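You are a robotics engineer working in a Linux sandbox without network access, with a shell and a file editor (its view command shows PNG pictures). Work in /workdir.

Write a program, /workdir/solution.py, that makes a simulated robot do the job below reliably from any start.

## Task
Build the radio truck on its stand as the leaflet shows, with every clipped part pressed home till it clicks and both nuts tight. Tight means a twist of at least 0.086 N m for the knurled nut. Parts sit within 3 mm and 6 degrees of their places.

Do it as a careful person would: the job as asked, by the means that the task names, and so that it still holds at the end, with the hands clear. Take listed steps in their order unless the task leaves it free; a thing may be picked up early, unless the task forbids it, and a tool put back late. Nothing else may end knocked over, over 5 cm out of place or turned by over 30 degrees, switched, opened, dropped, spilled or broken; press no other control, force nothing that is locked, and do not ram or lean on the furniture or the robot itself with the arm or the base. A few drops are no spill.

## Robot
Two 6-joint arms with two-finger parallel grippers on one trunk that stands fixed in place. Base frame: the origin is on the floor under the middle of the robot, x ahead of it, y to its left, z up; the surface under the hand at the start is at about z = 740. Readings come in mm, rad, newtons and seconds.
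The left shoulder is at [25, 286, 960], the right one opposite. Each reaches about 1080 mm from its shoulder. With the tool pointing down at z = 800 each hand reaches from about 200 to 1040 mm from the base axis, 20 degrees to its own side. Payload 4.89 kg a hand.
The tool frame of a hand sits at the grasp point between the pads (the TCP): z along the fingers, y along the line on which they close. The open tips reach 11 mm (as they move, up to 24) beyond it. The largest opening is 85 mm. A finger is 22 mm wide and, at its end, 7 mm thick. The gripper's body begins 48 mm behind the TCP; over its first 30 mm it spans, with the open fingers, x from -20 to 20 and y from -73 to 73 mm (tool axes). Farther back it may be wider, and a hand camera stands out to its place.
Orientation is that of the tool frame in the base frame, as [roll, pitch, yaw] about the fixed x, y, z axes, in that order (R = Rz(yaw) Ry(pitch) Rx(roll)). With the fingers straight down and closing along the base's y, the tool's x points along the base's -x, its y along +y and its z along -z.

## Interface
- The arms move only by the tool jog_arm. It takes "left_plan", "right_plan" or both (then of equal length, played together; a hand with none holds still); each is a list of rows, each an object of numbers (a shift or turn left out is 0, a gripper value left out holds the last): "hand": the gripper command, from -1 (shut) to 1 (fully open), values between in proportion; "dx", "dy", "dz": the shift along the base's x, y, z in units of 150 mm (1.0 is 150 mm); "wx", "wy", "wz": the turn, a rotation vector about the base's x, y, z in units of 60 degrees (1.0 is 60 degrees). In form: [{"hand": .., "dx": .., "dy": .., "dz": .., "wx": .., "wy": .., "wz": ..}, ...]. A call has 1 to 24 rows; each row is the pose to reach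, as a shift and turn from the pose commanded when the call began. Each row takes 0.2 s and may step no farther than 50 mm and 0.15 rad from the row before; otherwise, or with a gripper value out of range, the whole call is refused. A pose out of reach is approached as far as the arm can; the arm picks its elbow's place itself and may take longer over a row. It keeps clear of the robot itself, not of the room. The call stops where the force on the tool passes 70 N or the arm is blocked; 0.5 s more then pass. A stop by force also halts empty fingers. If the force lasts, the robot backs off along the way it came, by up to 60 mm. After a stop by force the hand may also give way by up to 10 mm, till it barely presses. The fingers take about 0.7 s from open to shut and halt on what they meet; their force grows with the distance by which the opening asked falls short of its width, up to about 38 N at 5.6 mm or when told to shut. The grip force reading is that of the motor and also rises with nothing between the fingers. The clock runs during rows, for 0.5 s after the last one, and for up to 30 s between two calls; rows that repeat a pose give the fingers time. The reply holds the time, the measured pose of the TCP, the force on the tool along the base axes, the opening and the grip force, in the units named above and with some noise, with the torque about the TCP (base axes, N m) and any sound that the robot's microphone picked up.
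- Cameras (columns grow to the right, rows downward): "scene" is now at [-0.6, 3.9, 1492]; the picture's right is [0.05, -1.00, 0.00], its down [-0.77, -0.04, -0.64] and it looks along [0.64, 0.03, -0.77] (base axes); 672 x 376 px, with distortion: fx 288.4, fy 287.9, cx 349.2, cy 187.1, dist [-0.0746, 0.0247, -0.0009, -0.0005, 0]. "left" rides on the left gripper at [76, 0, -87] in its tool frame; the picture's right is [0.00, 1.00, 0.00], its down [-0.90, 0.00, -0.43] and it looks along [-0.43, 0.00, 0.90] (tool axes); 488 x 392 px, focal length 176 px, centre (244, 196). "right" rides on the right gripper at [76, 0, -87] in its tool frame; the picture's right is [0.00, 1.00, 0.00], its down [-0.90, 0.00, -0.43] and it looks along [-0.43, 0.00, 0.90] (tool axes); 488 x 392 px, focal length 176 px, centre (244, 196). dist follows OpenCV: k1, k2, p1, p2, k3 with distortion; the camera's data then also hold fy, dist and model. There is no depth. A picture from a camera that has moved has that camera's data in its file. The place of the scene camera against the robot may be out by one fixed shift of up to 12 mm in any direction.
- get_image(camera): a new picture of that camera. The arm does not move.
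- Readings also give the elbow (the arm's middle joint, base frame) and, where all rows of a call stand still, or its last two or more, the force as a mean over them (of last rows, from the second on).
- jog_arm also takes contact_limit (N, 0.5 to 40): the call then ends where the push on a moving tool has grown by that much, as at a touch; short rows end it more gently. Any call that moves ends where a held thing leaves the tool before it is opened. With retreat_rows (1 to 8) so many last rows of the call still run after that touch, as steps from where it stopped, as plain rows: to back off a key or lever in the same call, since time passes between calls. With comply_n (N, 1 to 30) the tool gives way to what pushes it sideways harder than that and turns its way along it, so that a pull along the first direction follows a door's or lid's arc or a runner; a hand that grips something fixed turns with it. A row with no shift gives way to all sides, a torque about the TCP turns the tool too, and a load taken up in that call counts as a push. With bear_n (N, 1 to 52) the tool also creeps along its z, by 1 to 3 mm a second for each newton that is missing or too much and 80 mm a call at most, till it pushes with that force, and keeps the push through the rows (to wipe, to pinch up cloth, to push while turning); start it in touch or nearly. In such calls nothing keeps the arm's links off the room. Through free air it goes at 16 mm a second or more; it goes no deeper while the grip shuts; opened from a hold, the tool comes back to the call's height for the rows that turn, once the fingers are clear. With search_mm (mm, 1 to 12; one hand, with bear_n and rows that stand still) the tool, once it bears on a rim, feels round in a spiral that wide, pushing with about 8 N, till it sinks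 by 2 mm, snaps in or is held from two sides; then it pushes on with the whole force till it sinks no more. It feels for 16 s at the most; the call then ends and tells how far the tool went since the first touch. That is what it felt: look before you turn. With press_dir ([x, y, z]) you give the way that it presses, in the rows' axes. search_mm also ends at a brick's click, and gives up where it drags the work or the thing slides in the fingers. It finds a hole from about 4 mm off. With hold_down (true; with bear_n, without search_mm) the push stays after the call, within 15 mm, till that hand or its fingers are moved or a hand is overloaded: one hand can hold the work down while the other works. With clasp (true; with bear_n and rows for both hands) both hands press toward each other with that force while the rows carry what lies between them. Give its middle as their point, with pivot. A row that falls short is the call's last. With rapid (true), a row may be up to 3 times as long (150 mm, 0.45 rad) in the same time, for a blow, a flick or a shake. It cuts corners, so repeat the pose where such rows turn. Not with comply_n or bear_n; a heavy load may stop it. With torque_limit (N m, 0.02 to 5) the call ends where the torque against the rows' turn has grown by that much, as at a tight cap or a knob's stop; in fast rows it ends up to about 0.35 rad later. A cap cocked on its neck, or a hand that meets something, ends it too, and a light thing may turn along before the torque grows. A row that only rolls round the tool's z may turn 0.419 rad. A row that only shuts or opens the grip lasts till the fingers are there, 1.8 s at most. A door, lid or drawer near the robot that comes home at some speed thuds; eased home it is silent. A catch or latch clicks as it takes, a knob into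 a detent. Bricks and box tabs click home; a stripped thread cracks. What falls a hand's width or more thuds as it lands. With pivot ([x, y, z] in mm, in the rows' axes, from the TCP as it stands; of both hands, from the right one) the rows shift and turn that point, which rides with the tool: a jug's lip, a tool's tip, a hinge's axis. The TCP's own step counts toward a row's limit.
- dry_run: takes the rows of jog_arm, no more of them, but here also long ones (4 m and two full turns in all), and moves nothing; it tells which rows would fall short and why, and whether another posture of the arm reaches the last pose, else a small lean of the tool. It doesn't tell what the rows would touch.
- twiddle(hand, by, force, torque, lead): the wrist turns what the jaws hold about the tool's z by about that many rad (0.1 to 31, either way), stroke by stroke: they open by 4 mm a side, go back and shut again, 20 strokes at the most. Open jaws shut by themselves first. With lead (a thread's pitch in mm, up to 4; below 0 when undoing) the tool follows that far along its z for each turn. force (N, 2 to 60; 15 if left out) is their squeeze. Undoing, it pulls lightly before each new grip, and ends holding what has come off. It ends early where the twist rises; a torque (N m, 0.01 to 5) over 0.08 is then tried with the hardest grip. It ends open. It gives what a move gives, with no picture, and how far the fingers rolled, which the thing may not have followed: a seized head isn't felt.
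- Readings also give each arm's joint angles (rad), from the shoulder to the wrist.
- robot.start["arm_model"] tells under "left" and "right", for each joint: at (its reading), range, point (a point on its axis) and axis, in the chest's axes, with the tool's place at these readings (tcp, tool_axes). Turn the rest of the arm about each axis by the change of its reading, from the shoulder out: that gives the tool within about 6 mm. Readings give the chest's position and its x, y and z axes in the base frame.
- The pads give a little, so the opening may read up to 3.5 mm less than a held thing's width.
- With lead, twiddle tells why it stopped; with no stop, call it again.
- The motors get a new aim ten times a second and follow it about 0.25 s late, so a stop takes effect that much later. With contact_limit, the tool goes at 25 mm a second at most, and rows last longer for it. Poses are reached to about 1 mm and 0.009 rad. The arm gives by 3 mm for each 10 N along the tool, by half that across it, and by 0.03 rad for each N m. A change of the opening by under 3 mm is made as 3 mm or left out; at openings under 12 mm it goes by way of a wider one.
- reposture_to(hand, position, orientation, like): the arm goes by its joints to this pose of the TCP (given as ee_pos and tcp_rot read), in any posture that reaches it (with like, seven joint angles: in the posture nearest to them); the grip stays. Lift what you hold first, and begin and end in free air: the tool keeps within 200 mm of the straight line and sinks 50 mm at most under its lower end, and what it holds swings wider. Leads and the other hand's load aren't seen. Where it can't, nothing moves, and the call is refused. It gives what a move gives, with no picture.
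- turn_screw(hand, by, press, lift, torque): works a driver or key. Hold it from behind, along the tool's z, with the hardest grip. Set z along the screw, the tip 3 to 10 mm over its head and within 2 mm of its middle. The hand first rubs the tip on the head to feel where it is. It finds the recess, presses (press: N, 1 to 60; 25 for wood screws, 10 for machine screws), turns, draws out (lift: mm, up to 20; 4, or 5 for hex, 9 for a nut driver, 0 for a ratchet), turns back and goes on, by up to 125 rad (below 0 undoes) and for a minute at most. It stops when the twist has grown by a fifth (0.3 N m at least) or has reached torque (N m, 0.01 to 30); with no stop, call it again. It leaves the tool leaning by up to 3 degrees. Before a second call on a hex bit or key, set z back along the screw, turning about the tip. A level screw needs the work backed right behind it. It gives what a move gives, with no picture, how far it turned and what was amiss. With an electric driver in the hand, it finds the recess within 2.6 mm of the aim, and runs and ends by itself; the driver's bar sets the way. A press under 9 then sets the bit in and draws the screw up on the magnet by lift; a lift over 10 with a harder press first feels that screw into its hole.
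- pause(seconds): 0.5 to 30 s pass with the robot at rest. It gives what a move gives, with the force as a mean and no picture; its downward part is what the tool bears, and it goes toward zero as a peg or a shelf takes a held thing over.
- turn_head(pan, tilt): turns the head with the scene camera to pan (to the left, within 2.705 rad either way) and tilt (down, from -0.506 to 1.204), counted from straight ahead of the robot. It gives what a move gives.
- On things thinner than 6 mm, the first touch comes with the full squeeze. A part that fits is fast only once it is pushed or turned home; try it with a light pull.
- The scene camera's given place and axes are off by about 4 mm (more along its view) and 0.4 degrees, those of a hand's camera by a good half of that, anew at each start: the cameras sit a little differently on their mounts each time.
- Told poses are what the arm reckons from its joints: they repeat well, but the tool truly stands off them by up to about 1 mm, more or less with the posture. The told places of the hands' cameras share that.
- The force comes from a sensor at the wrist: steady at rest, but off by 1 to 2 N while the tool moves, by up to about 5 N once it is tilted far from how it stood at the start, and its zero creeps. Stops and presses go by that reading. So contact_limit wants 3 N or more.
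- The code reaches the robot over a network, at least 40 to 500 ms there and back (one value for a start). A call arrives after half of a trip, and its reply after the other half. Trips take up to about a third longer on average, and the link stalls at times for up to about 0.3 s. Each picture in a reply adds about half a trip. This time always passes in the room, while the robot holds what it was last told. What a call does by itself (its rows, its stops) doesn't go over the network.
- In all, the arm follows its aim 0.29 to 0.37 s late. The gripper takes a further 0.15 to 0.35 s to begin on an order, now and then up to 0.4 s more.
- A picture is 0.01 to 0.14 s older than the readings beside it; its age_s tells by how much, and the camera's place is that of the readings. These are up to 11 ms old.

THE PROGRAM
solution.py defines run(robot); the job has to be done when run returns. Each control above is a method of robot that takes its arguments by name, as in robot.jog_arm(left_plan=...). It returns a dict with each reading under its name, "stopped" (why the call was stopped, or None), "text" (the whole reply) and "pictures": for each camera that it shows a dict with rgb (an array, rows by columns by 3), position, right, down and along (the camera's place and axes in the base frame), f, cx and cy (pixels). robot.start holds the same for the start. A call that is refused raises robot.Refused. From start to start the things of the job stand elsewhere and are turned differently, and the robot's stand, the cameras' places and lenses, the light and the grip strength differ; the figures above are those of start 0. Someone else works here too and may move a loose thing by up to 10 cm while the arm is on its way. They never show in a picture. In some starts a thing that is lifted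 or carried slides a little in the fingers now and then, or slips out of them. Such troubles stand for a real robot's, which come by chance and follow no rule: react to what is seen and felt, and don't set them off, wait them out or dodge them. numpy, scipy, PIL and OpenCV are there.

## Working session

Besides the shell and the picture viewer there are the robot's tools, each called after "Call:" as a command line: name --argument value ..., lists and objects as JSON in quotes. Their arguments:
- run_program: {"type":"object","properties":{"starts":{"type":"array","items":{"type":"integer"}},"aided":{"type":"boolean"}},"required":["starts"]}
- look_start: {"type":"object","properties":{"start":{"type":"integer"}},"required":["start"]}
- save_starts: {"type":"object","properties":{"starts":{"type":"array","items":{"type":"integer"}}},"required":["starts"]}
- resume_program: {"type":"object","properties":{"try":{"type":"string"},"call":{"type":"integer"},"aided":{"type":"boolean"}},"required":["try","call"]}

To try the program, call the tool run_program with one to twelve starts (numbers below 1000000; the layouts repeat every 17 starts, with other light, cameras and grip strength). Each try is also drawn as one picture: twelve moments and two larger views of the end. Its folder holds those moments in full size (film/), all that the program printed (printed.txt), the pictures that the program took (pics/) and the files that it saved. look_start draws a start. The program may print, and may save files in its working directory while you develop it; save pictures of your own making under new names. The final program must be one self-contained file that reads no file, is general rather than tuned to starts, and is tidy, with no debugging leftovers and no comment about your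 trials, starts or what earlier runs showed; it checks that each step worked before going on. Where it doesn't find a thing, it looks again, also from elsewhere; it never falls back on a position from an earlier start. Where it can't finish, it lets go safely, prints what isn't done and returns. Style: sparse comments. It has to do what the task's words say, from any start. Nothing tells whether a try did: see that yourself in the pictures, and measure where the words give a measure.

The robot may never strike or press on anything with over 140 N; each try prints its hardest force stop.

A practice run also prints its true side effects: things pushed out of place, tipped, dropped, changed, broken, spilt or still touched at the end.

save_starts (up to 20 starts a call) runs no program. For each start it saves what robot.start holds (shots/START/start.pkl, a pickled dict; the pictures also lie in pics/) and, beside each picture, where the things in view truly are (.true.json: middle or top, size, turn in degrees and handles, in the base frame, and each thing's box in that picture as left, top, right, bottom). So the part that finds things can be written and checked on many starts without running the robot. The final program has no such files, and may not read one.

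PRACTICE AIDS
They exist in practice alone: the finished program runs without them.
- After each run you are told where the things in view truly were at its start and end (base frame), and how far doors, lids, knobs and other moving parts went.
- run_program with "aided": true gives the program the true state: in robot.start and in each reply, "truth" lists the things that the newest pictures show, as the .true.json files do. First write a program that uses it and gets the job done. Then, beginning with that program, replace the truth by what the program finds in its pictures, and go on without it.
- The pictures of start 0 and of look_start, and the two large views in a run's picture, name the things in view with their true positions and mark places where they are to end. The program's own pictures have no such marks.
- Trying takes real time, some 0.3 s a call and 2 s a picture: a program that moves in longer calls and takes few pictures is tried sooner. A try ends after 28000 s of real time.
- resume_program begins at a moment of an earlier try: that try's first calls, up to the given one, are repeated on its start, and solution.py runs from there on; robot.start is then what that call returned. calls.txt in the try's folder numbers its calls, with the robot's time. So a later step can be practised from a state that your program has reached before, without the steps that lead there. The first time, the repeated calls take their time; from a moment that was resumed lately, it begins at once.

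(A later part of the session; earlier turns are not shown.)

```bash
cd /workdir; cat src/e_scene.py src/g_find.py
```

```text
# ---------------------------------------------------------------- what stands where, and the ways between

class Thing:
    def __init__(self, kind, place):
        self.kind, self.solid, self.place = kind, SOLIDS[kind], place
        self.turns, self.examined = KINDS[kind].turns, False
        self.bumps, self.misses = [], 0

    @property
    def middle(self):
        return apply(self.place, self.solid.middle)

    def move_to(self, place):
        """Of the poses that look like this one, takes that nearest to the last."""
        self.place = max(place @ KINDS[self.kind].turns, key=lambda same: (same[:3, :3] * self.place[:3, :3]).sum())


def uprightness(thing):
    return (thing.place @ thing.turns)[:, 2, 2].max()


def levelled(place):
    return pose(place[:3, 3], swing(place[:3, 2], EZ) @ place[:3, :3])


class Scene:
    """The places of the room and of the stand's board are given by where the chassis belongs in them."""

    def __init__(self, truck):
        self.set_up(truck)
        self.walls = room_solid((-260, 260), 175)
        self.loose, self.fitted, self.mistaken, self.busy_hand = [], {}, [], []
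        self.fallen, self.stale = set(), False

    def set_up(self, truck):
        self.truck, self.table = truck, truck[2, 3] + TABLE
        self.room = self.board = levelled(truck)

    def floor(self, points):
        local = (points[..., :2] - self.board[:2, 3]) @ self.board[:2, :2]
        return self.table + (BOARD_TOP - TABLE) * ((local > BOARD_SPAN[0]) & (local < BOARD_SPAN[1])).all(-1)

    def relief(self, obstacles, centre, reach=90):
        """The height of all that stands round a point, as a function of points."""
        steps = np.arange(-reach, reach + 0.1, 1.5)
        origins = np.stack(np.meshgrid(centre[0] + steps, centre[1] + steps, [self.table + 160], indexing='ij'), -1).reshape(-1, 3)
        tops = self.floor(origins)
        for solid, place in obstacles:
            corners = apply(place, solid.corners)
            over = np.nonzero(((origins > corners.min(0)) & (origins < corners.max(0)))[:, :2].all(1))[0]
            depth, _ = solid.cast(apply(inverse(place), origins[over]), np.tile(-place[2, :3], (len(over), 1)))
            tops[over] = np.maximum(tops[over], origins[over, 2] - depth)

        def height(points):
            cells = ((points[..., :2] - origins[0, :2]) / 1.5 + 0.5).astype(int)
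            inside = ((cells >= 0) & (cells < len(steps))).all(-1)
            return np.where(inside, tops[(cells[..., 0] * len(steps) + cells[..., 1]) * inside], self.table)

        return height

    def deck(self):
        """The floor for what has fallen onto the truck."""
        return self.relief(self.built() + [(FIXTURES, self.board)], self.truck[:3, 3], 240)

    def over_truck(self, points):
        return (abs(apply(inverse(self.board), points)[..., :2]) < (150, 66)).all(-1)

    def on_truck(self, thing):
        return self.over_truck(thing.middle) and apply(thing.place, thing.solid.corners)[:, 2].min() > self.floor(thing.middle) + 8

    def built(self):
        """The truck so far; the places of fitted things count from the chassis."""
        return [(SOLIDS['chassis'], self.truck)] + [(thing.solid, self.truck @ thing.place) for thing in self.fitted.values()]

    def assembly(self):
        """The truck so far as one solid."""
        return Solid([(apply(inverse(self.truck) @ place, points), colour) for solid, place in self.built() for points, colour in solid.pieces], 3)

    def obstacles(self, without=None):
        fixed = [(self.walls, self.room), (NEIGHBOURS, self.room), (FIXTURES, self.board)]
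        return fixed + self.built() + self.busy_hand + [(thing.solid, thing.place) for thing in self.loose if thing is not without]

    def doubts(self, thing):
        """How often such a thing has been looked for here in vain."""
        return sum(other.kind == thing.kind and np.linalg.norm(other.middle - thing.middle) < 12 for other in self.mistaken)

    def round_about(self, thing):
        """What may hide a loose thing."""
        near = self.obstacles(thing)[2:]
        return [(solid, place) for solid, place in near if np.linalg.norm(apply(place, solid.middle) - thing.middle) < solid.radius + 90]


def top(solid, place):
    """No point of the solid lies higher than this."""
    return place[2, :3] @ solid.middle + abs(place[2, :3]) @ (solid.high - solid.middle) + place[2, 3]


def clearance(solid, place, obstacles, within=15.0):
    lowest = apply(place, solid.corners)[:, 2].min()
    for other, other_place in obstacles:
        if top(other, other_place) > lowest - within:
            within = gap(solid, place, other, other_place, within)
            if within < 0:
                break
    return within


def arm_clearance(arm, tool, scene):
    """How far the forearm and wrist stay from everything, beyond a margin; negative out of reach."""
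    joints = arm.solve(tool)
    if joints is None:
        return -99.0
    _, _, elbow, wrist, knuckle, flange = arm.chain(joints)[1]
    outward, last = unit(wrist - knuckle), flange - 100 * tool[:3, 2]
    balls = np.vstack([np.linspace(elbow, wrist, 5), elbow + 60 * outward, wrist + 25 * outward,
                       knuckle + 0.2 * (knuckle - last), last, last - 25 * tool[:3, 2], flange])
    tall = [(solid, place) for solid, place in scene.obstacles() if top(solid, place) > balls[:, 2].min() - 70]
    return min(solid.depth(apply(inverse(place), balls)).min() for solid, place in tall) - 56


def at_height(tool, height):
    return shift(z=max(0.0, height - tool[2, 3])) @ tool


def routes(start, goal, table):
    """Corners to pass: first straight up, across and down, ever higher; then detours through the open middle."""
    for height in [0] + list(table + np.arange(110, 420, 40)):
        yield [at_height(start, height), at_height(goal, height)]
    for _ in range(60):
        first, last = (shift(z=RANDOM.uniform(0, 120)) @ tool for tool in (start, goal))
        near = (start, goal)[RANDOM.integers(2)]
        yield [first, pose((RANDOM.uniform(400, 650), near[1, 3] * RANDOM.uniform(0.3, 1), table + RANDOM.uniform(130, 330)), near[:3, :3]), last]


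def find_way(arm, scene, goal, opening):
    """Poses that lead to the goal and keep the arm, the hand and its load clear; None where there are none."""
    carried = [(gripper(round(opening)), np.eye(4))] + ([(arm.load.thing.solid, arm.load.held)] if arm.load else [])
    obstacles = scene.obstacles()

    def room_at(tool):
        return min(clearance(solid, tool @ place, obstacles) for solid, place in carried)

    def passable(tool, margin):
        aside = [np.linalg.norm(tool[:2, 3] - end[:2, 3]) for end, _, _ in ends]
        lowest = min(apply(tool @ place, solid.corners)[:, 2].min() for solid, place in carried)
        if min(aside) > 40 and lowest < scene.table + 82:
            return False
        return room_at(tool) >= min([margin] + [room - 0.5 + away * margin / 80 for (_, room, _), away in zip(ends, aside)])

    ends = [(end, room_at(end), arm_clearance(arm, end, scene)) for end in (arm.aim, goal)]
    least = min(0, ends[0][2]) - 4
    for margin in (12, 4):
        for corners in routes(arm.aim, goal, scene.table):
            try:
                way = [p for a, b in itertools.pairwise([arm.aim] + corners + [goal]) if not np.allclose(a, b) for p in arm.line(a, b)]
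            except Trouble:
                continue
            between = [nudged(a, share * difference(b, a)) for a, b in itertools.pairwise([arm.aim] + way) for share in (1 / 3, 2 / 3, 1)]
            if all(passable(tool, margin) for tool in between) and all(arm_clearance(arm, tool, scene) > least for tool in way):
                return way or [goal]
    return None


# ---------------------------------------------------------------- finding the loose parts

CUBE = Rotation.create_group('O').as_matrix()
SLANTS = [unit(np.array(v, float)) for v in itertools.product((-1, 0, 1), repeat=3) if any(v)]
Finding = collections.namedtuple('Finding', 'place support length match merit')


def normalised(kind, place):
    """Of the poses in which a part looks the same, the most upright."""
    if kind in ('motor', 'geared axle', 'plain axle') and angle(abs(place[:3, 1]), EZ) > 5:
        x = unit(np.cross(place[:3, 1], EZ))
        return pose(place[:3, 3], np.c_[x, place[:3, 1], np.cross(x, place[:3, 1])])
    return max(place @ KINDS[kind].turns, key=lambda same: round(same[2, 2], 3))


def find_leaflet(scene, views):
    near = [view for x in (-210, 210) for view in nearest_views(views, apply(scene.room, np.array([x, 190, TABLE])), 3)]
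    fits = [refine(LEAFLET, scene.room @ shift(x, y), near, (15, 15, 0.3, 0.001, 0.001, 0.02), (6, 5, 4, 3, 2)) for x in range(-48, 49, 12) for y in (185, 197)]
    best = max(fits, key=lambda fit: fit.support)
    if best.support > 0.55:
        foot = apply(inverse(scene.room) @ best.place, np.array([(-214.0, -6, 0), (214, -6, 0)]))
        scene.walls = room_solid(foot[:, 0], foot[:, 1].min())
    note('leaflet', fmt(inverse(scene.room) @ best.place), best.support)


def bench_grid(scene, wide):
    """Points over the bench, and which of them a loose part may cover."""
    local = np.stack(np.meshgrid(np.arange(-592.0, 700 if wide else 480, 3), np.arange(-285.0, 340, 3), [TABLE + 8]), -1)[:, :, 0]
    flat = local.reshape(-1, 3)
    allowed = (scene.walls.depth(flat) > 0) & (NEIGHBOURS.depth(flat) > 0)
    return apply(scene.room, local), allowed.reshape(local.shape[:2])


def candidates(kind, count, scene, views, wide):
    """Places where a part of this kind may lie, likeliest first."""
    solid, found = SOLIDS[kind], []
    grid, allowed = bench_grid(scene, wide)
    grounds = [(scene.floor, allowed & (abs(apply(inverse(scene.board), grid)[..., :2]) > (138, 34)).any(-1), 1)]
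    if kind in scene.fallen:
        grounds.append((scene.deck(), scene.over_truck(grid), 2.5))
    for (floor, where, lean), (colour, side) in itertools.product(grounds, zip(KINDS[kind].colours, np.sort(solid.high - solid.low)[::2])):
        size = min(np.ptp(solid.skin[0][solid.skin[2] == colour], axis=0).min().clip(11), 30)
        grid[..., 2] = floor(grid) + min(side, 60) - min(size, side) / 2
        for point in blobs(colour, grid, views, size, count + 6, where):
            if near := nearest_views(views, point, 4):
                score, place = search(solid, colour, KINDS[kind].ups, point, near, floor, 3000 if kind == 'aerial' else 500, lean)[0]
                thing = Thing(kind, normalised(kind, place))
                found.append((score * (1 - 2 * agreement(solid, place, near)[1]) * 0.3 ** scene.doubts(thing), thing))
    distinct = []
    for merit, thing in sorted(found, key=lambda entry: -entry[0]):
        if merit > 0 and scene.walls.depth(apply(inverse(scene.room), thing.middle[None] + 10 * EZ))[0] > 0 and all(np.linalg.norm(thing.middle - other.middle) > solid.radius for other in distinct):
            distinct.append(thing)
    return distinct


def take_stock(scene, views, wide):
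    """Finds the parts that are not yet fitted, large ones first, so that small ones are not mistaken for pieces of them."""
    wanted = collections.Counter(step.kind for step in STEPS if step not in scene.fitted)
    standing = Thing('aerial', scene.board @ AERIAL_HOLDER)
    seen = refine(standing.solid, standing.place, nearest_views(views, standing.middle, 5), (2, 2, 1, 0.02, 0.02, 0.01), (3, 2, 1.5))
    note('standing aerial', round(seen.support, 2))
    scene.loose = [standing] if wanted['aerial'] and seen.support > 0.3 + 0.1 * scene.doubts(standing) else []
    wanted['aerial'] -= len(scene.loose)
    for view in views:
        for solid, place in scene.built() + [(thing.solid, thing.place) for thing in scene.loose]:
            view.explain(solid, place)
    for kind in KINDS:
        for thing in candidates(kind, wanted[kind], scene, views, wide)[:wanted[kind]] if wanted[kind] else ():
            scene.loose.append(thing)
            for view in views:
                view.explain(thing.solid, thing.place)


def laid_flat(thing, scene):
    """The pose with a face or a round side on the floor, if the thing is close to that."""
    solid, place = thing.solid, thing.place
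    sides = np.vstack([np.eye(3), -np.eye(3)]) @ place[:3, :3].T
    if thing.kind in ('nut', 'stopper'):
        sides = np.vstack([sides[2::3], unit(EZ - place[2, 2] * place[:3, 2])])
    up = sides[sides[:, 2].argmax()]
    flat = pose(thing.middle, swing(up, EZ) @ place[:3, :3]) @ pose(-solid.middle)
    drop = apply(flat, solid.corners)[:, 2].min() - scene.floor(thing.middle)
    return shift(z=-drop) @ flat if angle(up, EZ) < 5 + 200 / solid.radius and abs(drop) < 5 else None


def rested(thing, scene, views, screens):
    """The pose refined by its edges, and whether the part lies flat, which is then a further hint."""
    solid = thing.solid
    free = refine(solid, thing.place, views, (4, 4, 4, 0.15, 0.15, 0.3), screens=screens)
    for place in (free.place, thing.place):
        flat = laid_flat(Thing(thing.kind, normalised(thing.kind, place)), scene)
        if flat is not None:
            level = refine(solid, flat, views, (4, 4, 0.4, 0.002, 0.002, 0.3), screens=screens)
            if level.support > free.support - 0.02 - 1 / solid.radius:
                return level, True
    return free._replace(place=normalised(thing.kind, free.place)), False


def look_alikes(solid, place):
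    """The poses in which the solid fills about the same box."""
    size = solid.high - solid.low
    return [place @ pose(solid.middle, axes) @ pose(-solid.middle) for axes in CUBE if abs(abs(axes) @ size - size).max() < 3.3]


def alike(kind, first, second):
    middle = SOLIDS[kind].middle
    nearest = np.einsum('ij,hij->h', first[:3, :3], (second @ KINDS[kind].turns)[:, :3, :3]).max()
    return nearest > 1 + 2 * np.cos(0.2) and np.linalg.norm(apply(first, middle) - apply(second, middle)) < 2.5


def identify(thing, scene, views):
    """Tells from close views which way up and round the part lies."""
    solid, kind = thing.solid, KINDS[thing.kind]
    screens, floor = scene.round_about(thing), scene.deck() if scene.on_truck(thing) else scene.floor
    tried, findings = [], []

    def consider(places, anyway=False):
        for place in places:
            if anyway or not any(alike(thing.kind, place, other) for other in tried):
                fit, flat = rested(Thing(thing.kind, place), scene, views, screens)
                tried.extend([place, fit.place])
                match = np.subtract(*agreement(solid, fit.place, views))
                merit = 0.3 * match + 0.2 * holes_seen(solid, fit.place, views, 0.05 if thing.kind == 'receiver' else 0.15) + flat / solid.radius
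                findings.append(Finding(*fit, match, merit))
        length = np.mean([found.length for found in findings])
        return max(findings, key=lambda found: (found.support - 0.35) * found.length / length + found.merit)

    best = consider([thing.place])
    point = apply(thing.place, 20 * EZ) if thing.kind == 'aerial' else thing.middle
    for ups, tries, lean in ((kind.ups, 1000, 1), (SLANTS, 150, 2)):
        guesses = search(solid, kind.colours[0], ups, point, views, floor, tries, lean)
        best = consider([place for score, place in guesses[:5] if score > 0.7 * guesses[0][0]])
        best = consider(look_alikes(solid, best.place))
    for _ in range(6):
        best = consider([nudged(best.place, RANDOM.normal(size=6) * (1.2, 1.2, 1.2, 0.07, 0.07, 0.03))], True)
    return best


def convincing(thing, found, scene):
    """A place that stays the likeliest after more and more surveys is judged more leniently."""
    doubts = scene.doubts(thing)
    fitted = any(step.kind == thing.kind and distance(scene.truck @ step.seat, found.place) < 5 for step in scene.fitted)
    coloured = found.match > 0.15 - 0.07 * doubts or found.support > 0.6 or thing.kind == 'aerial'
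    return not fitted and coloured and found.support > 0.45 - 0.04 * doubts
```

```bash
cd /workdir; cat src/h_grasp.py src/i_look.py
```

```text
# ---------------------------------------------------------------- choosing a grasp

# The tool's pose counts from the part.
Grasp = collections.namedtuple('Grasp', 'tool width cost seats')
Plan = collections.namedtuple('Plan', 'arm grasp start end opening cost')
OFFSETS = list(itertools.product((0, 2, 4), np.arange(-7.5, 8, 2.5)))


def loosened(width, by=4.5):
    return min(max(width + by, 12.5), WIDEST)


@functools.cache
def grasps(kind):
    found = []
    for axis, width, point, depth, cost in KINDS[kind].pinches:
        for side, degrees, (less, slide) in itertools.product(BOTH, np.arange(0, 360, 7.5), OFFSETS):
            along = rotation(np.radians(degrees) * axis) @ (EX if axis[2] else -EZ)
            axes = np.c_[np.cross(side * axis, along), side * axis, along]
            tool = pose(point + axes @ (slide, 0, depth - less - finger_tip(width)), axes)
            found.append(Grasp(tool, width, cost + 0.4 * less + 0.2 * abs(slide) + 0.02 * slide ** 2, not cost))
    return found


@functools.cache
def hold_cost(kind, index):
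    """What speaks against a grasp by itself: pads that hardly meet the part, or a hand that meets it elsewhere."""
    tool, width = grasps(kind)[index][:2]
    pad = np.stack(np.meshgrid(np.arange(-10, 10.1), [width / 2 - 0.7], finger_tip(width) - np.arange(1, 30)), -1).reshape(-1, 3)
    area = min((SOLIDS[kind].depth(apply(tool, pad * (1, side, 1))) < 0).sum() for side in BOTH)
    return 30 / area if area >= 8 and gap(gripper(round(width + 3)), tool, SOLIDS[kind], np.eye(4)) > 0.5 else np.inf


@functools.cache
def hand_points(opening):
    hand = gripper(opening)
    return np.vstack([hand.probes[hand.probes[:, 2] > -12][::2], hand.corners[ConvexHull(hand.corners).vertices]])


def above(height, tools, opening):
    """For many poses of the tool at once, how far the hand stays above a relief."""
    points = hand_points(round(opening)) @ tools[:, :3, :3].transpose(0, 2, 1) + tools[:, None, :3, 3]
    return (points[..., 2] - height(points)).min(1)


def stance_cost(arm, tool, width, opening, scene, obstacles, retreat):
    """What speaks against gripping here and leaving along the retreat; infinite where the hand does not fit."""
    room = 5.0
    for back, spread in ((0, opening), (0, width), (12, opening), (30, opening), (55, opening)):
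        room = clearance(gripper(round(spread)), pose(back * retreat) @ tool, obstacles, room)
        if room < 0.4:
            return np.inf
    if arm_clearance(arm, tool, scene) < 0 or arm_clearance(arm, pose(45 * retreat + 45 * EZ) @ tool, scene) < 0:
        return np.inf
    return 2.5 / room + 0.1 * arm.solve(tool)[5] ** 2


def propped(solid, end, grasp):
    """A resting pose, tipped up on an edge so that the hand leans less; let go, the part falls back flat."""
    along, corners, middle = (end @ grasp.tool)[:3, 2], apply(end, solid.corners), apply(end, solid.middle)
    lowest, ahead = corners[:, 2].min(), unit(along * (1, 1, 0))
    footing = ((corners[corners[:, 2] < lowest + 0.5] - middle) @ ahead).max()
    tip = max(0, min(angle(along, -EZ) - 35, 0.45 * np.degrees(np.arctan2(footing, middle[2] - lowest))))
    tipped = pose(middle) @ turn(np.cross(EZ, ahead), tip) @ pose(-middle) @ end
    return shift(z=lowest - apply(tipped, solid.corners)[:, 2].min()) @ tipped


def best_end(arm, thing, grasp, scene, obstacles, ends, height, fall):
    """The cheapest of some end poses, and its cost. With a fall, the part may be let go from a little above them."""
    ends = np.array([propped(thing.solid, end, grasp) for end in ends]) if fall else ends
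    tools = ends @ grasp.tool
    room = above(height, tools, loosened(grasp.width))
    lifts = (1 - room).clip(0, fall)
    costs = [(stance_cost(arm, shift(z=lift) @ tool, grasp.width, loosened(grasp.width), scene, obstacles, EZ) + 0.4 * lift + RANDOM.uniform(0, fall / 5),
              shift(z=lift) @ end) for end, tool, lift, free in zip(ends, tools, lifts, room + lifts > 0) if free and tool[2, 2] < -0.55]
    return min([(np.inf, None)] + costs, key=lambda entry: entry[0])


def plan_move(arms, scene, thing, ends, seating, skew=0):
    """The best way to take a thing and to bring it to one of these poses at one place; None where there is none.

    With a skew, the hand leans toward the truck by so many degrees more than the thing, which follows as the jaws shut.
    """
    obstacles, kind = scene.obstacles(thing), thing.kind
    most_tilt, tilt_cost, fall = (56 if kind == 'aerial' else 26, 0.125, 0) if seating else (72, 0.04, 5)
    here, there = scene.relief(obstacles + thing.bumps, thing.middle), scene.relief(obstacles, apply(ends[0], thing.solid.middle))
    tools, widths, costs, seats = (np.array(column) for column in zip(*grasps(kind)))
    inward = turn(unit(np.cross(EZ, scene.truck[:3, 3] - thing.middle)), skew)
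    starts = pose(thing.middle) @ inward @ pose(-thing.middle) @ thing.place @ thing.turns
    first, last = (np.degrees(np.arccos((-places[:, 2, :3] @ tools[:, :3, 2].T).clip(-1, 1))) for places in (starts, ends[:1]))
    costs = np.where((first < 58) & (last < most_tilt) & (seats | (not seating)), costs + (first / 25) ** 2 + tilt_cost * last, np.inf)
    order = np.argsort(costs, None)[:np.isfinite(costs).sum()]

    def options():
        for chunk in range(0, len(order), 400):
            which, index = np.unravel_index(order[chunk:chunk + 400], costs.shape)
            free = np.zeros(len(index), bool)
            for width in set(widths[index]):
                same = widths[index] == width
                free[same] = above(here, starts[which[same]] @ tools[index[same]], loosened(width, 7)) > 0.3
            yield from ((costs[i, j], i, j) for i, j in zip(which[free], index[free]) if np.isfinite(hold_cost(kind, j)))

    @functools.cache
    def within_reach(arm, which, index):
        tool = starts[which] @ tools[index]
        return arm_clearance(arm, tool, scene) > 0 and arm_clearance(arm, shift(z=45) @ tool @ shift(z=-45), scene) > 0

    ending = functools.cache(lambda arm, index: best_end(arm, thing, grasps(kind)[index], scene, obstacles, ends, there, fall))
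    best, weighed = Plan(None, None, None, None, None, np.inf), 0
    for cost, which, index in options():
        if cost + 1.3 > best.cost or weighed > (150 if best.arm else 1000):
            break
        grasp = grasps(kind)[index]
        tool = starts[which] @ grasp.tool
        for arm in arms:
            total = cost + hold_cost(kind, index) + max(0, arm.side * (scene.truck[1, 3] - thing.middle[1])) / 100
            if total + 1 < best.cost and within_reach(arm, which, index - index % len(OFFSETS) + len(OFFSETS) // 2):
                weighed += 1
                for opening, price in ((loosened(grasp.width, 14), 0), (loosened(grasp.width, 7), 1.5)):
                    if total + price + 1 < best.cost and gap(gripper(round(opening)), tool, thing.solid, thing.place) > 1:
                        taking = total + price + stance_cost(arm, tool, grasp.width, opening, scene, obstacles + thing.bumps, -tool[:3, 2])
                        if taking + 0.5 < best.cost:
                            leaving, end = ending(arm, index)
                            best = min(best, Plan(arm, grasp, starts[which], end, opening, taking + leaving), key=lambda plan: plan.cost)
    return best if best.arm else None


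def seatings(step, scene):
    """The poses in which a part is in its seat."""
    same = [same for same in KINDS[step.kind].turns if same[2, 2] > 0.999]
    return scene.truck @ step.seat @ np.array(same[::1 + len(same) // 24])


def free_spots(scene, thing, up):
    """Open places on level ground, best first: for each, the poses there in which the thing has this side up."""
    corner, cell = np.array([-540, -270]), 3
    free = np.zeros((150, 340), np.uint8)
    free[1:-1, 1:-1] = 1
    cv2.rectangle(free, *((BOARD_SPAN - corner) // cell).tolist(), 0)
    outlines = [points for points, _ in FIXTURES.pieces[1:] + [box(165, 85, 1, ANY)]]
    outlines += [apply(inverse(scene.board) @ other.place, other.solid.corners) for other in scene.loose if other is not thing]
    for points in outlines:
        cv2.fillConvexPoly(free, cv2.convexHull(((points[:, :2] - corner) / cell).astype(np.int32)), 0)
    room = cv2.distanceTransform(free, cv2.DIST_L2, 5) * cell
    spots = np.stack(np.meshgrid(np.arange(-480, 430, 12), np.arange(-210, 150, 12)), -1).reshape(-1, 2)
    lying = np.array([turn(EZ, yaw) @ pose(axes=swing(up, EZ)) @ pose(-thing.solid.middle) for yaw in range(0, 360, 30)])

    def room_at(points):
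        cells = ((points - corner) / cell).astype(int).clip(0, np.array(free.shape[::-1]) - 1)
        return room[cells[..., 1], cells[..., 0]]

    margins = np.array([room_at(spots[:, None] + apply(place, thing.solid.skin[0][:150])[:, :2]).min(1) for place in lying])
    away = np.linalg.norm(spots - apply(inverse(scene.board), thing.middle)[:2], axis=1)
    merits = np.where(margins.max(0) > 10, np.minimum(margins.max(0), 50) - 0.04 * away - 0.05 * (abs(spots[:, 0]) - 330).clip(0), -np.inf)
    while np.isfinite(merits.max()):
        best = merits.argmax()
        base = apply(scene.board, np.r_[spots[best], 0])
        base[2] = scene.floor(base) - apply(lying[0], thing.solid.corners)[:, 2].min()
        yield pose(base, scene.board[:3, :3]) @ lying[margins[:, best] > max(10, 0.5 * min(margins[:, best].max(), 50))]
        merits[np.linalg.norm(spots - spots[best], axis=1) < 120] = -np.inf


def plan_put_down(arms, scene, thing):
    """A way to lay a thing in the open, as nearly upright as it can be turned in one go."""
    now = uprightness(thing)
    for skew, up in itertools.product((0, 14), sorted(KINDS[thing.kind].ups, key=lambda up: (-round(up[2], 2), -up @ thing.place[2, :3]))):
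        for ends in itertools.islice(free_spots(scene, thing, up), 2 if up[2] > now - 0.3 else 0):
            if plan := plan_move(arms, scene, thing, ends, False, skew):
                return plan
    return None


def in_the_way(step, scene):
    """The loose things that lie on the truck, or that a part which juts out over the chassis would cover or hem in."""
    solid, seat = SOLIDS[step.kind], scene.truck @ step.seat
    return [thing for thing in scene.loose if thing.kind != step.kind and (scene.on_truck(thing) or solid.high[1] > 36 and any(
        gap(thing.solid, shift(z=lift) @ thing.place, solid, seat, 30) < (28 if thing.solid.radius < 60 else 5) for lift in (0, 20, 40, 60)))]


def resting_place(arm, scene):
    """Where the thing in a hand can be laid down as it is held; None where there is no such place."""
    thing, held, width = arm.load
    thing.place, grasp = arm.aim @ held, Grasp(inverse(held), width, 0, False)
    obstacles = scene.obstacles()
    ups = [min(KINDS[thing.kind].turns[:, :3, :3] @ up, key=grasp.tool[:3, 2].dot) for up in KINDS[thing.kind].ups]
    for fall, up in itertools.product((5, 20), sorted(ups, key=grasp.tool[:3, 2].dot)):
        for ends in itertools.islice(free_spots(scene, thing, up), 4):
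            _, end = best_end(arm, thing, grasp, scene, obstacles, ends, scene.relief(obstacles, apply(ends[0], thing.solid.middle)), fall)
            if end is not None:
                return end
    return None


# ---------------------------------------------------------------- looking

MOST_SURVEYS = 16


def parking(arm):
    return upright((320, 350 * arm.side, 1100))


class Looker:
    def __init__(self, robot):
        self.sounds = set()
        self.arms = [Arm(robot, 'left', self.sounds), Arm(robot, 'right', self.sounds)]
        self.scene, self.surveys = None, 0

    def other(self, arm):
        return self.arms[arm is self.arms[0]]

    def park(self, arm):
        if distance(arm.aim, parking(arm)) > 5:
            self.go(arm, parking(arm), WIDEST)

    def travel(self, arm, goal, opening=None):
        self.park(self.other(arm))
        self.go(arm, goal, opening, 2)

    def go(self, arm, goal, opening=None, rest=0):
        way = find_way(arm, self.scene, goal, arm.opening if opening is None else opening)
        if way is None:
            raise Trouble(f'the {arm.name} arm has no clear way')
        if arm.follow(way, opening, rest) or distance(arm.tool, goal) > 40:
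            raise Trouble(f'the {arm.name} arm was stopped on its way')

    def can_stand(self, arm, tool):
        return clearance(gripper(85), tool, self.scene.obstacles()) > 12 and arm_clearance(arm, tool, self.scene) > 5

    def look_from(self, arm, tool):
        self.travel(arm, tool, WIDEST)
        return arm.look()

    def tour(self, arm, stations):
        """A view from the first pose of each station at which the arm can stand."""
        tools = [next((tool for tool in station if self.can_stand(arm, tool)), None) for station in stations]
        return [self.look_from(arm, tool) for tool in tools if tool is not None]

    def find_truck(self):
        chassis = SOLIDS['chassis']
        table = 740.0
        grid = np.stack(np.meshgrid(np.arange(300, 950, 3.0), np.arange(-450, 450, 3.0), [table - TABLE]), -1)[:, :, 0]
        for x, y in ((480, 200), (400, 170), (560, 260)):
            for arm in self.arms:
                arm.move(at_height(arm.aim, table + 310), WIDEST)
                arm.move(upright((x, y * arm.side, table + 310)), rest=1)
            views = [arm.look() for arm in self.arms]
            places = [search(chassis, GREY, [EZ], point, views, lambda _: table - TABLE + chassis.low[2], 2000, 0)[0][1]
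                      for point in blobs(GREY, grid, views, 60, 5)]
            scores = [np.subtract(*agreement(chassis, place, views)) for place in places]
            if max(scores, default=0) > 0.5:
                place = places[np.argmax(scores)]
                return place if place[0, 1] > 0 else place @ turn(EZ, 180)
        raise Trouble('the chassis is not to be seen')

    def round_truck(self, arm):
        stations = ((-140, 20, 180), (-85, 28, 165), (-30, 0, 260), (25, 15, 185), (80, 28, 165), (135, 0, 200))
        return self.tour(arm, [[viewpoint(self.scene.truck[:3, 3], arm.side * (yaw - less * np.sign(yaw)), tilt, height + more)
                                for more in (0, 60) for less in (0, 15, 30)] for yaw, tilt, height in stations])

    def over_bench(self, arm, varied, wide):
        stations = []
        for row, y in enumerate((-95, 55, 205)):
            for x in (90, 245, 400, 555)[:3 + wide][::1 - 2 * (row % 2)]:
                dx, dy, yaw = RANDOM.uniform(-50, 50, 3) * varied
                stations.append([pose(apply(self.scene.room, np.array([share * dx - arm.side * x, y + share * dy, height]))) @
                                 turn(EX, lean * arm.side) @ turn(EZ, share * yaw) @ DOWN
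                                 for height in (165, 210) for share in (1, 0) for lean in (0, 10, 20)])
        return self.tour(arm, stations)

    def calibrate(self, arm, views):
        """Views of the chassis from all round place both it and the camera on its mount."""
        def best_of(guesses, reaches):
            fits = []
            for place, mount in guesses:
                arm.mount[:] = (*mount, 0, 0, 0)
                place = pose((*place[:2, 3], self.scene.table - TABLE), levelled(place)[:3, :3])
                fit = refine(SOLIDS['chassis'], place, views, (9, 9, 0.7, 0.001, 0.001, 0.1), reaches + (4, 3, 3, 2, 2, 2, 1.5), calibrate=True)
                fits.append((fit, arm.mount.copy()))
            return max(fits, key=lambda entry: entry[0].support)

        rough, mount = best_of([(self.scene.truck @ turn(EZ, yaw), (0, 0, z)) for yaw in (0, -2.5, 2.5) for z in (0, -6, 6)], (9, 9, 7, 6, 5))
        rough, mount = best_of([(rough.place @ turn(EZ, yaw), mount[:3]) for yaw in (0, 180)], (7, 5))
        best, arm.mount[:] = best_of([(rough.place, mount[:3] + change) for change in itertools.product((0, -2.5, 2.5), (0, -2.5, 2.5), (0, -4, 4))], (5,))
        self.scene.set_up(best.place)
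        note('calibrated', arm.name, fmt(best.place), round(best.support, 2), arm.mount * [1, 1, 1, 57, 57, 57])

    def follow_truck(self, views):
        """Finds the truck again, should its stand have been shifted."""
        scene, assembly = self.scene, self.scene.assembly()
        best = Fit(scene.truck, 0, 0)
        for x, y in sorted(itertools.product(range(-48, 49, 12), repeat=2), key=np.linalg.norm):
            if best.support < 0.42:
                fit = refine(assembly, scene.truck @ shift(x, y), views[::2], (9, 9, 0.3, 0.001, 0.001, 0.05), (9, 7, 5, 3, 2, 1.5))
                best = max(best, fit, key=lambda fit: fit.support)
        note('followed truck', difference(best.place, scene.truck) * [1, 1, 1, 57, 57, 57], round(best.support, 2))
        if best.support > 0.35:
            scene.truck = best.place
            scene.board = levelled(best.place) if distance(best.place, scene.board) > 3 else scene.board

    def survey(self, wide=False):
        scene, views, first = self.scene, [], not self.surveys
        if self.surveys > MOST_SURVEYS:
            raise Stuck('parts go missing again and again')
        for arm in self.arms[::-1]:
            near = self.round_truck(arm)
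            if first:
                self.calibrate(arm, near)
            elif not views:
                self.follow_truck(near)
            views += near + self.over_bench(arm, not first, wide)
        if first:
            scene.room = scene.board = levelled(refine(FIXTURES, scene.board, views, (0.3, 0.3, 0.1, 0.001, 0.001, 0.01), screens=scene.built()).place)
            find_leaflet(scene, views)
        take_stock(scene, views, wide)
        self.surveys, scene.stale = self.surveys + 1, False
        note('SURVEY', views[0].index, views[-1].index, [(t.kind, apply(inverse(self.scene.room), t.middle).round().astype(int).tolist()) for t in self.scene.loose])

    def viewpoints(self, arm, thing):
        """Up to three poses that show a thing from close by and from well apart."""
        yaws, tilts, asides, mores = np.array(list(itertools.product(range(-180, 180, 15), (22, 10, 0), (0, -15, 15, -30, 30), (0, 45, 90)))).T
        tools = [viewpoint(thing.middle, yaw, tilt, 135 + 0.6 * thing.solid.radius + more, aside) for yaw, tilt, aside, more in zip(yaws, tilts, asides, mores)]
        eyes = np.array([apply(tool, CAMERA[:3, 3]) for tool in tools])
        sights, screens = unit(eyes - thing.middle), self.scene.round_about(thing)
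        costs = 0.5 * (22 - tilts) + 0.4 * abs(asides) + 0.4 * mores + 0.05 * abs(yaws + 20 * arm.side) + RANDOM.uniform(0, 3, len(tools))
        marks = apply(thing.place, thing.solid.skin[0][:40])

        @functools.cache
        def hindrance(index):
            if not self.can_stand(arm, tools[index]):
                return np.inf
            hidden = [solid.cast(apply(inverse(place), eyes[index]), (marks - eyes[index]) @ place[:3, :3])[0] < 0.98 for solid, place in screens]
            return 60 * np.any(hidden, axis=0).mean()

        chosen, apart = [], np.full(len(tools), 60.0)
        for _ in range(3):
            possible = (index for index in np.argsort(costs - apart) if apart[index] > 15 and np.isfinite(hindrance(index)))
            best = min(itertools.islice(possible, 20), key=lambda index: costs[index] - apart[index] + hindrance(index), default=None)
            if best is not None:
                chosen.append(tools[best])
                apart = np.minimum(apart, np.degrees(np.arccos((sights @ sights[best]).clip(-1, 1))))
        chosen.sort(key=lambda tool: arm.solve(tool)[5])
        return chosen if arm.joints[5] < 0 else chosen[::-1]

    def close_views(self, thing):
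        for arm in sorted(self.arms, key=lambda arm: arm.side * (self.scene.truck[1, 3] - thing.middle[1])):
            if len(tools := self.viewpoints(arm, thing)) > 1:
                return [self.look_from(arm, tool) for tool in tools]
        return []

    def examine(self, thing):
        """Tells whether the thing is there, and notes exactly how it and its close neighbours lie."""
        scene = self.scene
        if not thing.examined:
            views = self.close_views(thing)
            found = views and identify(thing, scene, views)
            note('examine', thing.kind, [v.index for v in views], *([fmt(inverse(scene.room) @ found.place), f's{found.support:.2f} m{found.match:.2f}', 'moved', round(np.linalg.norm(thing.middle - Thing(thing.kind, found.place).middle), 1)] if found else []))
            if found and convincing(thing, found, scene):
                thing.move_to(found.place)
                thing.examined = True
                for other in scene.loose:
                    if not other.examined and gap(thing.solid, thing.place, other.solid, other.place, 45) < 45:
                        if convincing(other, found := identify(other, scene, views), scene):
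                            other.move_to(found.place)
            else:
                scene.mistaken.append(thing)
                scene.loose.remove(thing)
        return thing.examined

    def locate(self, kind):
        for attempt in range(6):
            if attempt:
                self.survey(wide=attempt > 1)
            things = [thing for thing in self.scene.loose if thing.kind == kind]
            if things and self.examine(best := max(things, key=lambda thing: round(uprightness(thing), 1) + 0.01 * thing.examined)):
                return best
        raise Stuck(f'the {kind} is not to be found')
```

```bash
cd /workdir; cat src/j_build.py src/z_run.py
```

```text
# ---------------------------------------------------------------- handling

SLIDES = [np.array([x, 0, z, 0, pitch, 0]) for x in (0, -4, 4) for z in (0, -4, 4, 8) for pitch in (0, -0.2, 0.2)]


class HeldFast(Trouble):
    """The given part does not come off the truck."""


def sag(thing):
    """How far a part can slide down and still hang in the fingers, beyond what the usual margins allow for."""
    return 100 * (thing.kind == 'aerial')


def under_fingers(tool, opening):
    """What the fingertips have met, as an obstacle."""
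    tip = finger_tip(opening)
    return Solid([box(11, sided((opening / 2, opening / 2 + 7), side), (tip, tip + 3), ANY) for side in BOTH]), tool


class Handler(Looker):
    def pick(self, thing, plan):
        scene, arm, grasp = self.scene, plan.arm, plan.grasp
        tool = plan.start @ grasp.tool
        self.travel(arm, tool @ shift(z=-40), plan.opening)
        view = arm.look()
        fit = refine(thing.solid, thing.place, [view], (1.5, 1.5, 0.4, 0.005, 0.005, 0.02), (4, 3, 2, 2, 1.5), scene.round_about(thing))
        note('hover', view.index, difference(fit.place, thing.place) * [1, 1, 1, 57, 57, 57], f's{fit.support:.2f} l{fit.length:.0f}', np.round(agreement(thing.solid, fit.place, [view]), 2))
        thing.examined = False
        if fit.length > 12 and (fit.support < 0.35 - 0.05 * thing.misses or distance(fit.place, thing.place) > 3):
            thing.misses += 1
            raise Trouble(f'the {thing.kind} has been moved')
        tool = pose(fit.place[:3, 3] - thing.place[:3, 3]) @ tool
        arm.settle(tool @ shift(z=-36))
        unloaded = arm.force[2]
        arm.move(tool, rest=1, contact_limit=6)
        if distance(arm.tool, tool) > 3:
            thing.bumps.append(under_fingers(arm.tool, plan.opening))
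            arm.move(arm.aim @ shift(z=-30))
            raise Trouble(f'the fingers met something on the way to the {thing.kind}')
        short = apply(inverse(arm.tool), tool[:3, 3]) * (1, 0, 1)
        arm.grip(0)
        note('gripped', arm.opening, grasp.width, short, arm.force)
        if not -min(4.5, 0.3 * grasp.width) < arm.opening - grasp.width < 2.5:
            thing.bumps.append(under_fingers(arm.tool @ shift(z=-2), plan.opening))
            self.release(arm, plan.opening)
            raise Trouble(f'the fingers did not close on the {thing.kind}')
        if scene.on_truck(thing) and (arm.move(shift(z=6) @ tool, rest=3, contact_limit=7) or arm.force[2] < unloaded - 3):
            note('fast', unloaded, arm.force)
            arm.move(tool, contact_limit=7)
            self.release(arm, plan.opening)
            raise HeldFast(thing)
        arm.load, thing.bumps = Load(thing, pose(short) @ inverse(grasp.tool), grasp.width), []
        scene.loose.remove(thing)
        arm.rise(25 + sag(thing))

    def release(self, arm, opening=None):
        load, arm.load = arm.load, None
        arm.grip(opening or loosened(load.width))
        arm.rise(45)

    def carry(self, arm, goal):
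        """Brings the held part to a pose, high enough that it clears everything even if it slides down."""
        tool, height = goal @ inverse(arm.load.held), sag(arm.load.thing)
        self.travel(arm, shift(z=height) @ tool)
        if height and arm.move(tool, rest=2, contact_limit=4):
            raise Trouble('the load has met something')

    def sight_load(self, arm, view):
        """Finds where the held part now sits between the pads; it slides downward more readily than aside."""
        thing, held, _ = arm.load

        def merit(fit):
            moved = difference(fit.place, view.tool @ held)
            return fit.support + 0.3 * np.subtract(*agreement(thing.solid, fit.place, [view])) - 0.015 * np.linalg.norm(moved * (3, 3, 1, 20, 20, 20))

        fits = [refine(thing.solid, view.tool @ nudged(held, slide), [view], (1.5, 0.3, 1.5, 0.02, 0.04, 0.02), (4, 3, 2, 2, 1.5), frame=view.tool[:3, :3])
                for slide in SLIDES]
        best = max(fits, key=lambda fit: merit(fit) + (0.05 + 4 / fit.length) * (fit is fits[0]))
        note('held', view.index, thing.kind, difference(inverse(view.tool) @ best.place, held) * [1, 1, 1, 57, 57, 57], f's{best.support:.2f} l{best.length:.0f}', np.round(agreement(thing.solid, best.place, [view]), 2), 'first' if best is fits[0] else 'SLID', f'{max(map(merit, fits)) - merit(fits[0]):.2f}')
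        arm.load = arm.load._replace(held=inverse(view.tool) @ best.place)

    def put_down(self, arm, end):
        thing = arm.load.thing
        self.carry(arm, shift(z=25) @ end)
        self.sight_load(arm, arm.look())
        goal = end @ inverse(arm.load.held)
        arm.settle(shift(z=20) @ goal)
        arm.move(shift(z=-0.5) @ goal, contact_limit=4)
        note('put', fmt(inverse(self.scene.room) @ end), difference(arm.tool, goal)[:3], arm.force)
        self.release(arm)
        thing.place = end
        self.scene.loose.append(thing)

    def let_down(self, arm, thing):
        """Lowers a part that hangs from the fingers in an unknown way till it touches open ground."""
        scene = self.scene
        arm.move(at_height(arm.aim, scene.table + 250))
        for ends in free_spots(scene, thing, KINDS[thing.kind].ups[0]):
            tool = pose(apply(ends[0], thing.solid.middle) + 25 * EZ, swing(arm.aim[:3, 2], -EZ) @ arm.aim[:3, :3])
            if self.can_stand(arm, tool):
                self.go(arm, at_height(tool, scene.table + 250))
                arm.move(tool, contact_limit=3)
                return self.release(arm, loosened(arm.opening, 25))

    def lay_open(self, thing):
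        """Lays a thing in the open and more nearly upright; if it is hemmed in, one of its neighbours instead."""
        scene = self.scene
        spaces = {other: gap(thing.solid, thing.place, other.solid, other.place, 70) for other in scene.loose if other is not thing and other.kind != 'aerial'}
        for one in [thing] + sorted((other for other in spaces if spaces[other] < 70), key=spaces.get):
            if not self.examine(one):
                return self.survey()
            if plan := plan_put_down(self.arms, scene, one):
                note('-- lay open', one.kind, plan.arm.name, fmt(plan.grasp.tool), plan.grasp.width, round(plan.cost, 1))
                self.pick(one, plan)
                return self.put_down(plan.arm, plan.end)
            one.bumps = []
        thing.examined = False
        raise Trouble(f'there is no room to take the {thing.kind}')

    def free_hands(self):
        """Lifts the hands clear and lays down what they hold."""
        scene = self.scene
        scene.busy_hand = []
        for arm in sorted(self.arms, key=lambda arm: bool(arm.load or arm.lost)):
            if arm.aim[2, 3] < scene.table + 150:
                arm.rise(35)
            if arm.load and (end := resting_place(arm, scene)) is not None:
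                self.put_down(arm, end)
            if thing := arm.lost or (arm.load and arm.load.thing):
                scene.fallen.add(thing.kind)
                scene.stale = True
                arm.grip(0)
                if arm.opening > 1.5:
                    self.let_down(arm, thing)
                arm.lost = arm.load = None


# ---------------------------------------------------------------- building

THREAD = 4.4
TIGHT = 0.125


class Builder(Handler):
    def sight_truck(self, view, screens=()):
        scene = self.scene
        fit = refine(scene.assembly(), scene.truck, [view], (2, 2, 0.3, 0.001, 0.001, 0.02), (5, 3, 2, 2, 1.5), screens)
        note('truck', difference(fit.place, scene.truck) * [1, 1, 1, 57, 57, 57], f's{fit.support:.2f} l{fit.length:.0f}')
        if fit.support < 0.25:
            scene.stale = True
            raise Trouble('the truck is not where it was')
        if fit.support > 0.35:
            scene.truck = fit.place

    def push(self, arm, forces):
        """Presses ever harder till a clip snaps; tells whether one did."""
        for force in forces:
            if 'snap' not in self.sounds:
                arm.bear(force)
                note('  borne', force, fmt(inverse(self.scene.truck) @ arm.tool), arm.force)
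        arm.bear(2)
        return 'snap' in self.sounds

    def insert(self, arm, step, end):
        """Lowers the held part into its seat; tells whether it went in."""
        goal = self.scene.truck @ end @ inverse(arm.load.held)
        arm.settle(shift(z=step.entry + 2) @ goal)
        arm.move(shift(z=-4) @ goal, contact_limit=4)
        note('touch', difference(arm.tool, goal)[:3], arm.force)
        arm.bear(6)
        note('  borne', difference(arm.tool, goal)[:3], arm.force)
        if arm.tool[2, 3] - goal[2, 3] > step.catch:
            arm.bear(8, search_mm=3)
            note('SEARCHED', difference(arm.tool, goal)[:3], arm.force)
        entered = arm.tool[2, 3] - goal[2, 3] <= step.catch
        return self.push(arm, range(11, step.force + 1, 3) if entered else ()) or entered

    def press_home(self, thing):
        """Presses a fitted part from above with the shut fingertips; tells whether it snapped in."""
        scene = self.scene
        place = scene.truck @ thing.place
        summit = apply(place, EZ * (200 - thing.solid.cast(200 * EZ, -EZ[None])[0][0]))
        stances = [(arm, upright(summit + (finger_tip(0) + 2) * EZ, yaw)) for arm in self.arms for yaw in range(0, 360, 30)]
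        costs = [stance_cost(arm, tool, 0, 0, scene, scene.obstacles(), EZ) + distance(arm.aim, tool) / 100 for arm, tool in stances]
        if thing.kind == 'aerial' or not np.isfinite(min(costs)):
            return False
        arm, tool = stances[np.argmin(costs)]
        self.travel(arm, shift(z=35) @ tool, 0)
        arm.settle(shift(z=10) @ tool)
        arm.move(shift(z=-8) @ tool, contact_limit=4)
        note('fingertips', difference(arm.tool, tool)[:3] + (0, 0, 2), arm.force)
        snapped = self.push(arm, range(12, 41, 4))
        arm.rise(40)
        return snapped

    def tighten(self, nut):
        """Runs a nut down its stud till the twist rises, and tries it once more; tells whether it is tight."""
        scene = self.scene
        centre = apply(scene.truck, nut.place[:3, 3])
        arm = min(self.arms, key=lambda arm: np.linalg.norm(arm.aim[:3, 3] - centre))
        others = [(solid, place) for solid, place in scene.obstacles() if np.linalg.norm(place[:3, 3] - centre) > 1]
        height = next(z for z in np.arange(-1, 4, 0.5) if z == 3.5 or all(
            clearance(gripper(spread), upright(centre + (z + finger_tip(spread)) * EZ, yaw), others) > 0.7 for yaw in range(0, 180, 15) for spread in (16, 24)))
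        tools = [upright(centre + (height + finger_tip(15.6)) * EZ, yaw) for yaw in range(0, 360, 30)]
        tool = min(tools, key=lambda tool: np.inf if (joints := arm.solve(tool)) is None else abs(joints[5]))
        self.travel(arm, shift(z=35) @ tool, loosened(15.6, 9))
        for _ in range(5):
            tool = pose(tool[:3, 3], arm.tool[:3, :3])
            arm.aim = arm.tool
            arm.move(tool, rest=1, contact_limit=5)
            reply = arm.ask('twiddle', hand=arm.name, by=31, force=15, torque=TIGHT, lead=0.05)
            note('twiddled', height, reply['fingers rolled'], fmt(inverse(scene.truck) @ arm.tool), arm.opening, arm.force)
            if tight := 'torque' in (arm.stopped or '') and abs(reply['fingers rolled']) < 0.5:
                break
        arm.aim = arm.tool
        arm.rise(40)
        return tight

    def hold_down(self, arm):
        """The other hand bears on the body, opposite the aerial's socket, so that it cannot rock and lever off its stoppers."""
        scene, helper = self.scene, self.other(arm)
        point = apply(scene.truck, np.array([-55, -28, DECK + 6]))
        scene.busy_hand = [(gripper(13), arm.aim), (arm.load.thing.solid, arm.aim @ arm.load.held)]
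        lean = pose(point) @ turn(scene.truck[:3, 1], -20 * np.sign(scene.truck[:3, 0] @ (arm.tool[:3, 3] - point)))
        tools = [lean @ upright(finger_tip(0) * EZ, yaw) for yaw in range(0, 360, 30)]
        tool = min(tools, key=lambda tool: stance_cost(helper, tool, 0, 0, scene, scene.obstacles(), EZ))
        self.go(helper, shift(z=15) @ tool, 0, 1)
        scene.busy_hand = []
        helper.move(shift(z=-12) @ tool, contact_limit=3)
        helper.bear(7, hold_down=True)
        note('holding', fmt(inverse(scene.truck) @ helper.tool), helper.force)

    def mount(self, step, thing, plan):
        """Takes a part, sets it into its seat and lets it go."""
        scene, arm = self.scene, plan.arm
        seat = inverse(scene.truck) @ plan.end
        end = shift(z=THREAD * (step.kind == 'nut')) @ seat
        note('-- mount', step.kind, arm.name, fmt(plan.grasp.tool), plan.grasp.width, round(plan.cost, 1))
        self.pick(thing, plan)
        self.carry(arm, scene.truck @ shift(z=step.entry + 10) @ end)
        if step.kind == 'aerial':
            self.hold_down(arm)
        self.sounds.discard('snap')
        for _ in range(3):
            view = arm.look()
            self.sight_load(arm, view)
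            self.sight_truck(view, [(thing.solid, view.tool @ arm.load.held)])
            if self.insert(arm, step, end):
                break
            arm.move(scene.truck @ shift(z=step.entry + 10) @ end @ inverse(arm.load.held), rest=2)
        else:
            raise Trouble(f'the {step.kind} does not go into its seat')
        self.release(arm)
        thing.place = seat
        scene.fitted[step] = thing
        if step.kind == 'aerial':
            self.other(arm).rise(40)

    def is_seated(self, thing):
        """Whether a fitted part is seen in its place: from where the hand is, or else from all round."""
        scene = self.scene
        place = scene.truck @ thing.place
        screens = [(solid, other) for solid, other in scene.built() if not np.allclose(other, place)]
        views = [min(self.arms, key=lambda arm: distance(arm.aim, place)).look()]
        for again in (False, True):
            views = again and self.close_views(Thing(thing.kind, place)) or views
            fit = refine(thing.solid, place, views, (3, 3, 3 if again else 1, 0.05, 0.05, 0.05), screens=screens)
            error = difference(fit.place, place)
            note('seated', thing.kind, views[0].index, error * [1, 1, 1, 57, 57, 57], f's{fit.support:.2f} l{fit.length:.0f}', self.sounds)
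            if fit.length > 15 and fit.support > 0.45 - 0.1 * again and np.linalg.norm(error[:3]) < 2.8 and np.linalg.norm(error[3:]) < 0.09:
                return True
        return False

    def secure(self, step, trust_touch):
        """Presses or screws a seated part home; tells whether it is as it should be."""
        thing = self.scene.fitted[step]
        if step.force:
            return 'snap' in self.sounds or self.press_home(thing)
        return (step.kind != 'nut' or self.tighten(thing)) and (trust_touch or self.is_seated(thing))

    def take_off(self, step):
        """Lays a part that did not go home down again. One that looks the same upside down is tried the other way up."""
        scene = self.scene
        thing = scene.fitted.pop(step)
        note('!! TAKE OFF', thing.kind)
        thing.place = scene.truck @ thing.place
        if thing.kind in ('bumper', 'lamp bar'):
            thing.place, thing.turns = thing.place @ turn(EX, 180), thing.turns[thing.turns[:, 2, 2] > 0]
        scene.loose.append(thing)
        scene.fallen.add(thing.kind)
        self.lay_open(thing)

    def bring(self, step):
        """Mounts a step's part, or does the next thing that makes this possible."""
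        scene = self.scene
        if scene.stale:
            self.survey()
        if cluttering := in_the_way(step, scene):
            return self.lay_open(cluttering[0])
        thing = self.locate(step.kind)
        if plan := plan_move(self.arms, scene, thing, seatings(step, scene), True):
            return self.mount(step, thing, plan)
        self.lay_open(thing)

    def mend(self):
        """After a clip has popped: parts that have left their places are fitted anew, and the stoppers pressed again."""
        scene = self.scene
        for step, thing in list(scene.fitted.items()):
            if step.force and step.seat[2, 3] > DECK - 5:
                if not self.is_seated(thing):
                    del scene.fitted[step]
                    scene.fallen.add(step.kind)
                    scene.stale = True
                elif step.kind == 'stopper':
                    self.sounds.discard('snap')
                    self.press_home(thing)

    def fit(self, step):
        scene, troubled, removals = self.scene, False, 0
        for _ in range(24):
            try:
                if troubled:
                    self.free_hands()
                troubled = False
                if step not in scene.fitted:
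                    self.bring(step)
                elif self.secure(step, removals > 1):
                    return
                else:
                    removals += 1
                    self.take_off(step)
            except HeldFast as fast:
                thing = fast.args[0]
                if thing.kind == step.kind and distance(thing.place, scene.truck @ step.seat) < 5:
                    scene.loose.remove(thing)
                    scene.fitted[step] = Thing(step.kind, step.seat)
                    self.sounds.add('snap')
            except Trouble as trouble:
                note('!! TROUBLE', trouble)
                troubled = True
        scene.fitted.pop(step, None)
        raise Stuck(f'the {step.kind} could not be fitted')

    def get_bearings(self):
        for _ in range(4):
            if not self.surveys:
                with contextlib.suppress(Trouble):
                    self.scene = Scene(self.find_truck())
                    self.survey()
        if not self.surveys:
            raise Stuck('the truck and its parts could not be surveyed')

    def undone(self):
        return [step for step in STEPS if not self.scene or step not in self.scene.fitted]

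    def build(self):
        self.get_bearings()
        for _ in range(len(STEPS) + 6):
            for step in self.undone()[:1]:
                checkpoint(self, STEPS.index(step))
                self.fit(step)
                if 'pop' in self.sounds:
                    self.sounds.discard('pop')
                    with contextlib.suppress(Trouble):
                        self.mend()

    def withdraw(self):
        """Lays down what the hands still hold and takes them well away from the truck."""
        for _ in range(3 * bool(self.scene)):
            with contextlib.suppress(Trouble):
                self.free_hands()
                for arm in self.arms:
                    self.park(arm)
                return


def run(robot):
    builder = Builder(robot)
    try:
        builder.build()
    except Stuck as reason:
        print(f'Stopped: {reason}.')
    finally:
        builder.withdraw()
        undone = [step.kind for step in builder.undone()]
        print(f'Not fitted: {", ".join(undone)}.' if undone else 'The truck is built.')
```

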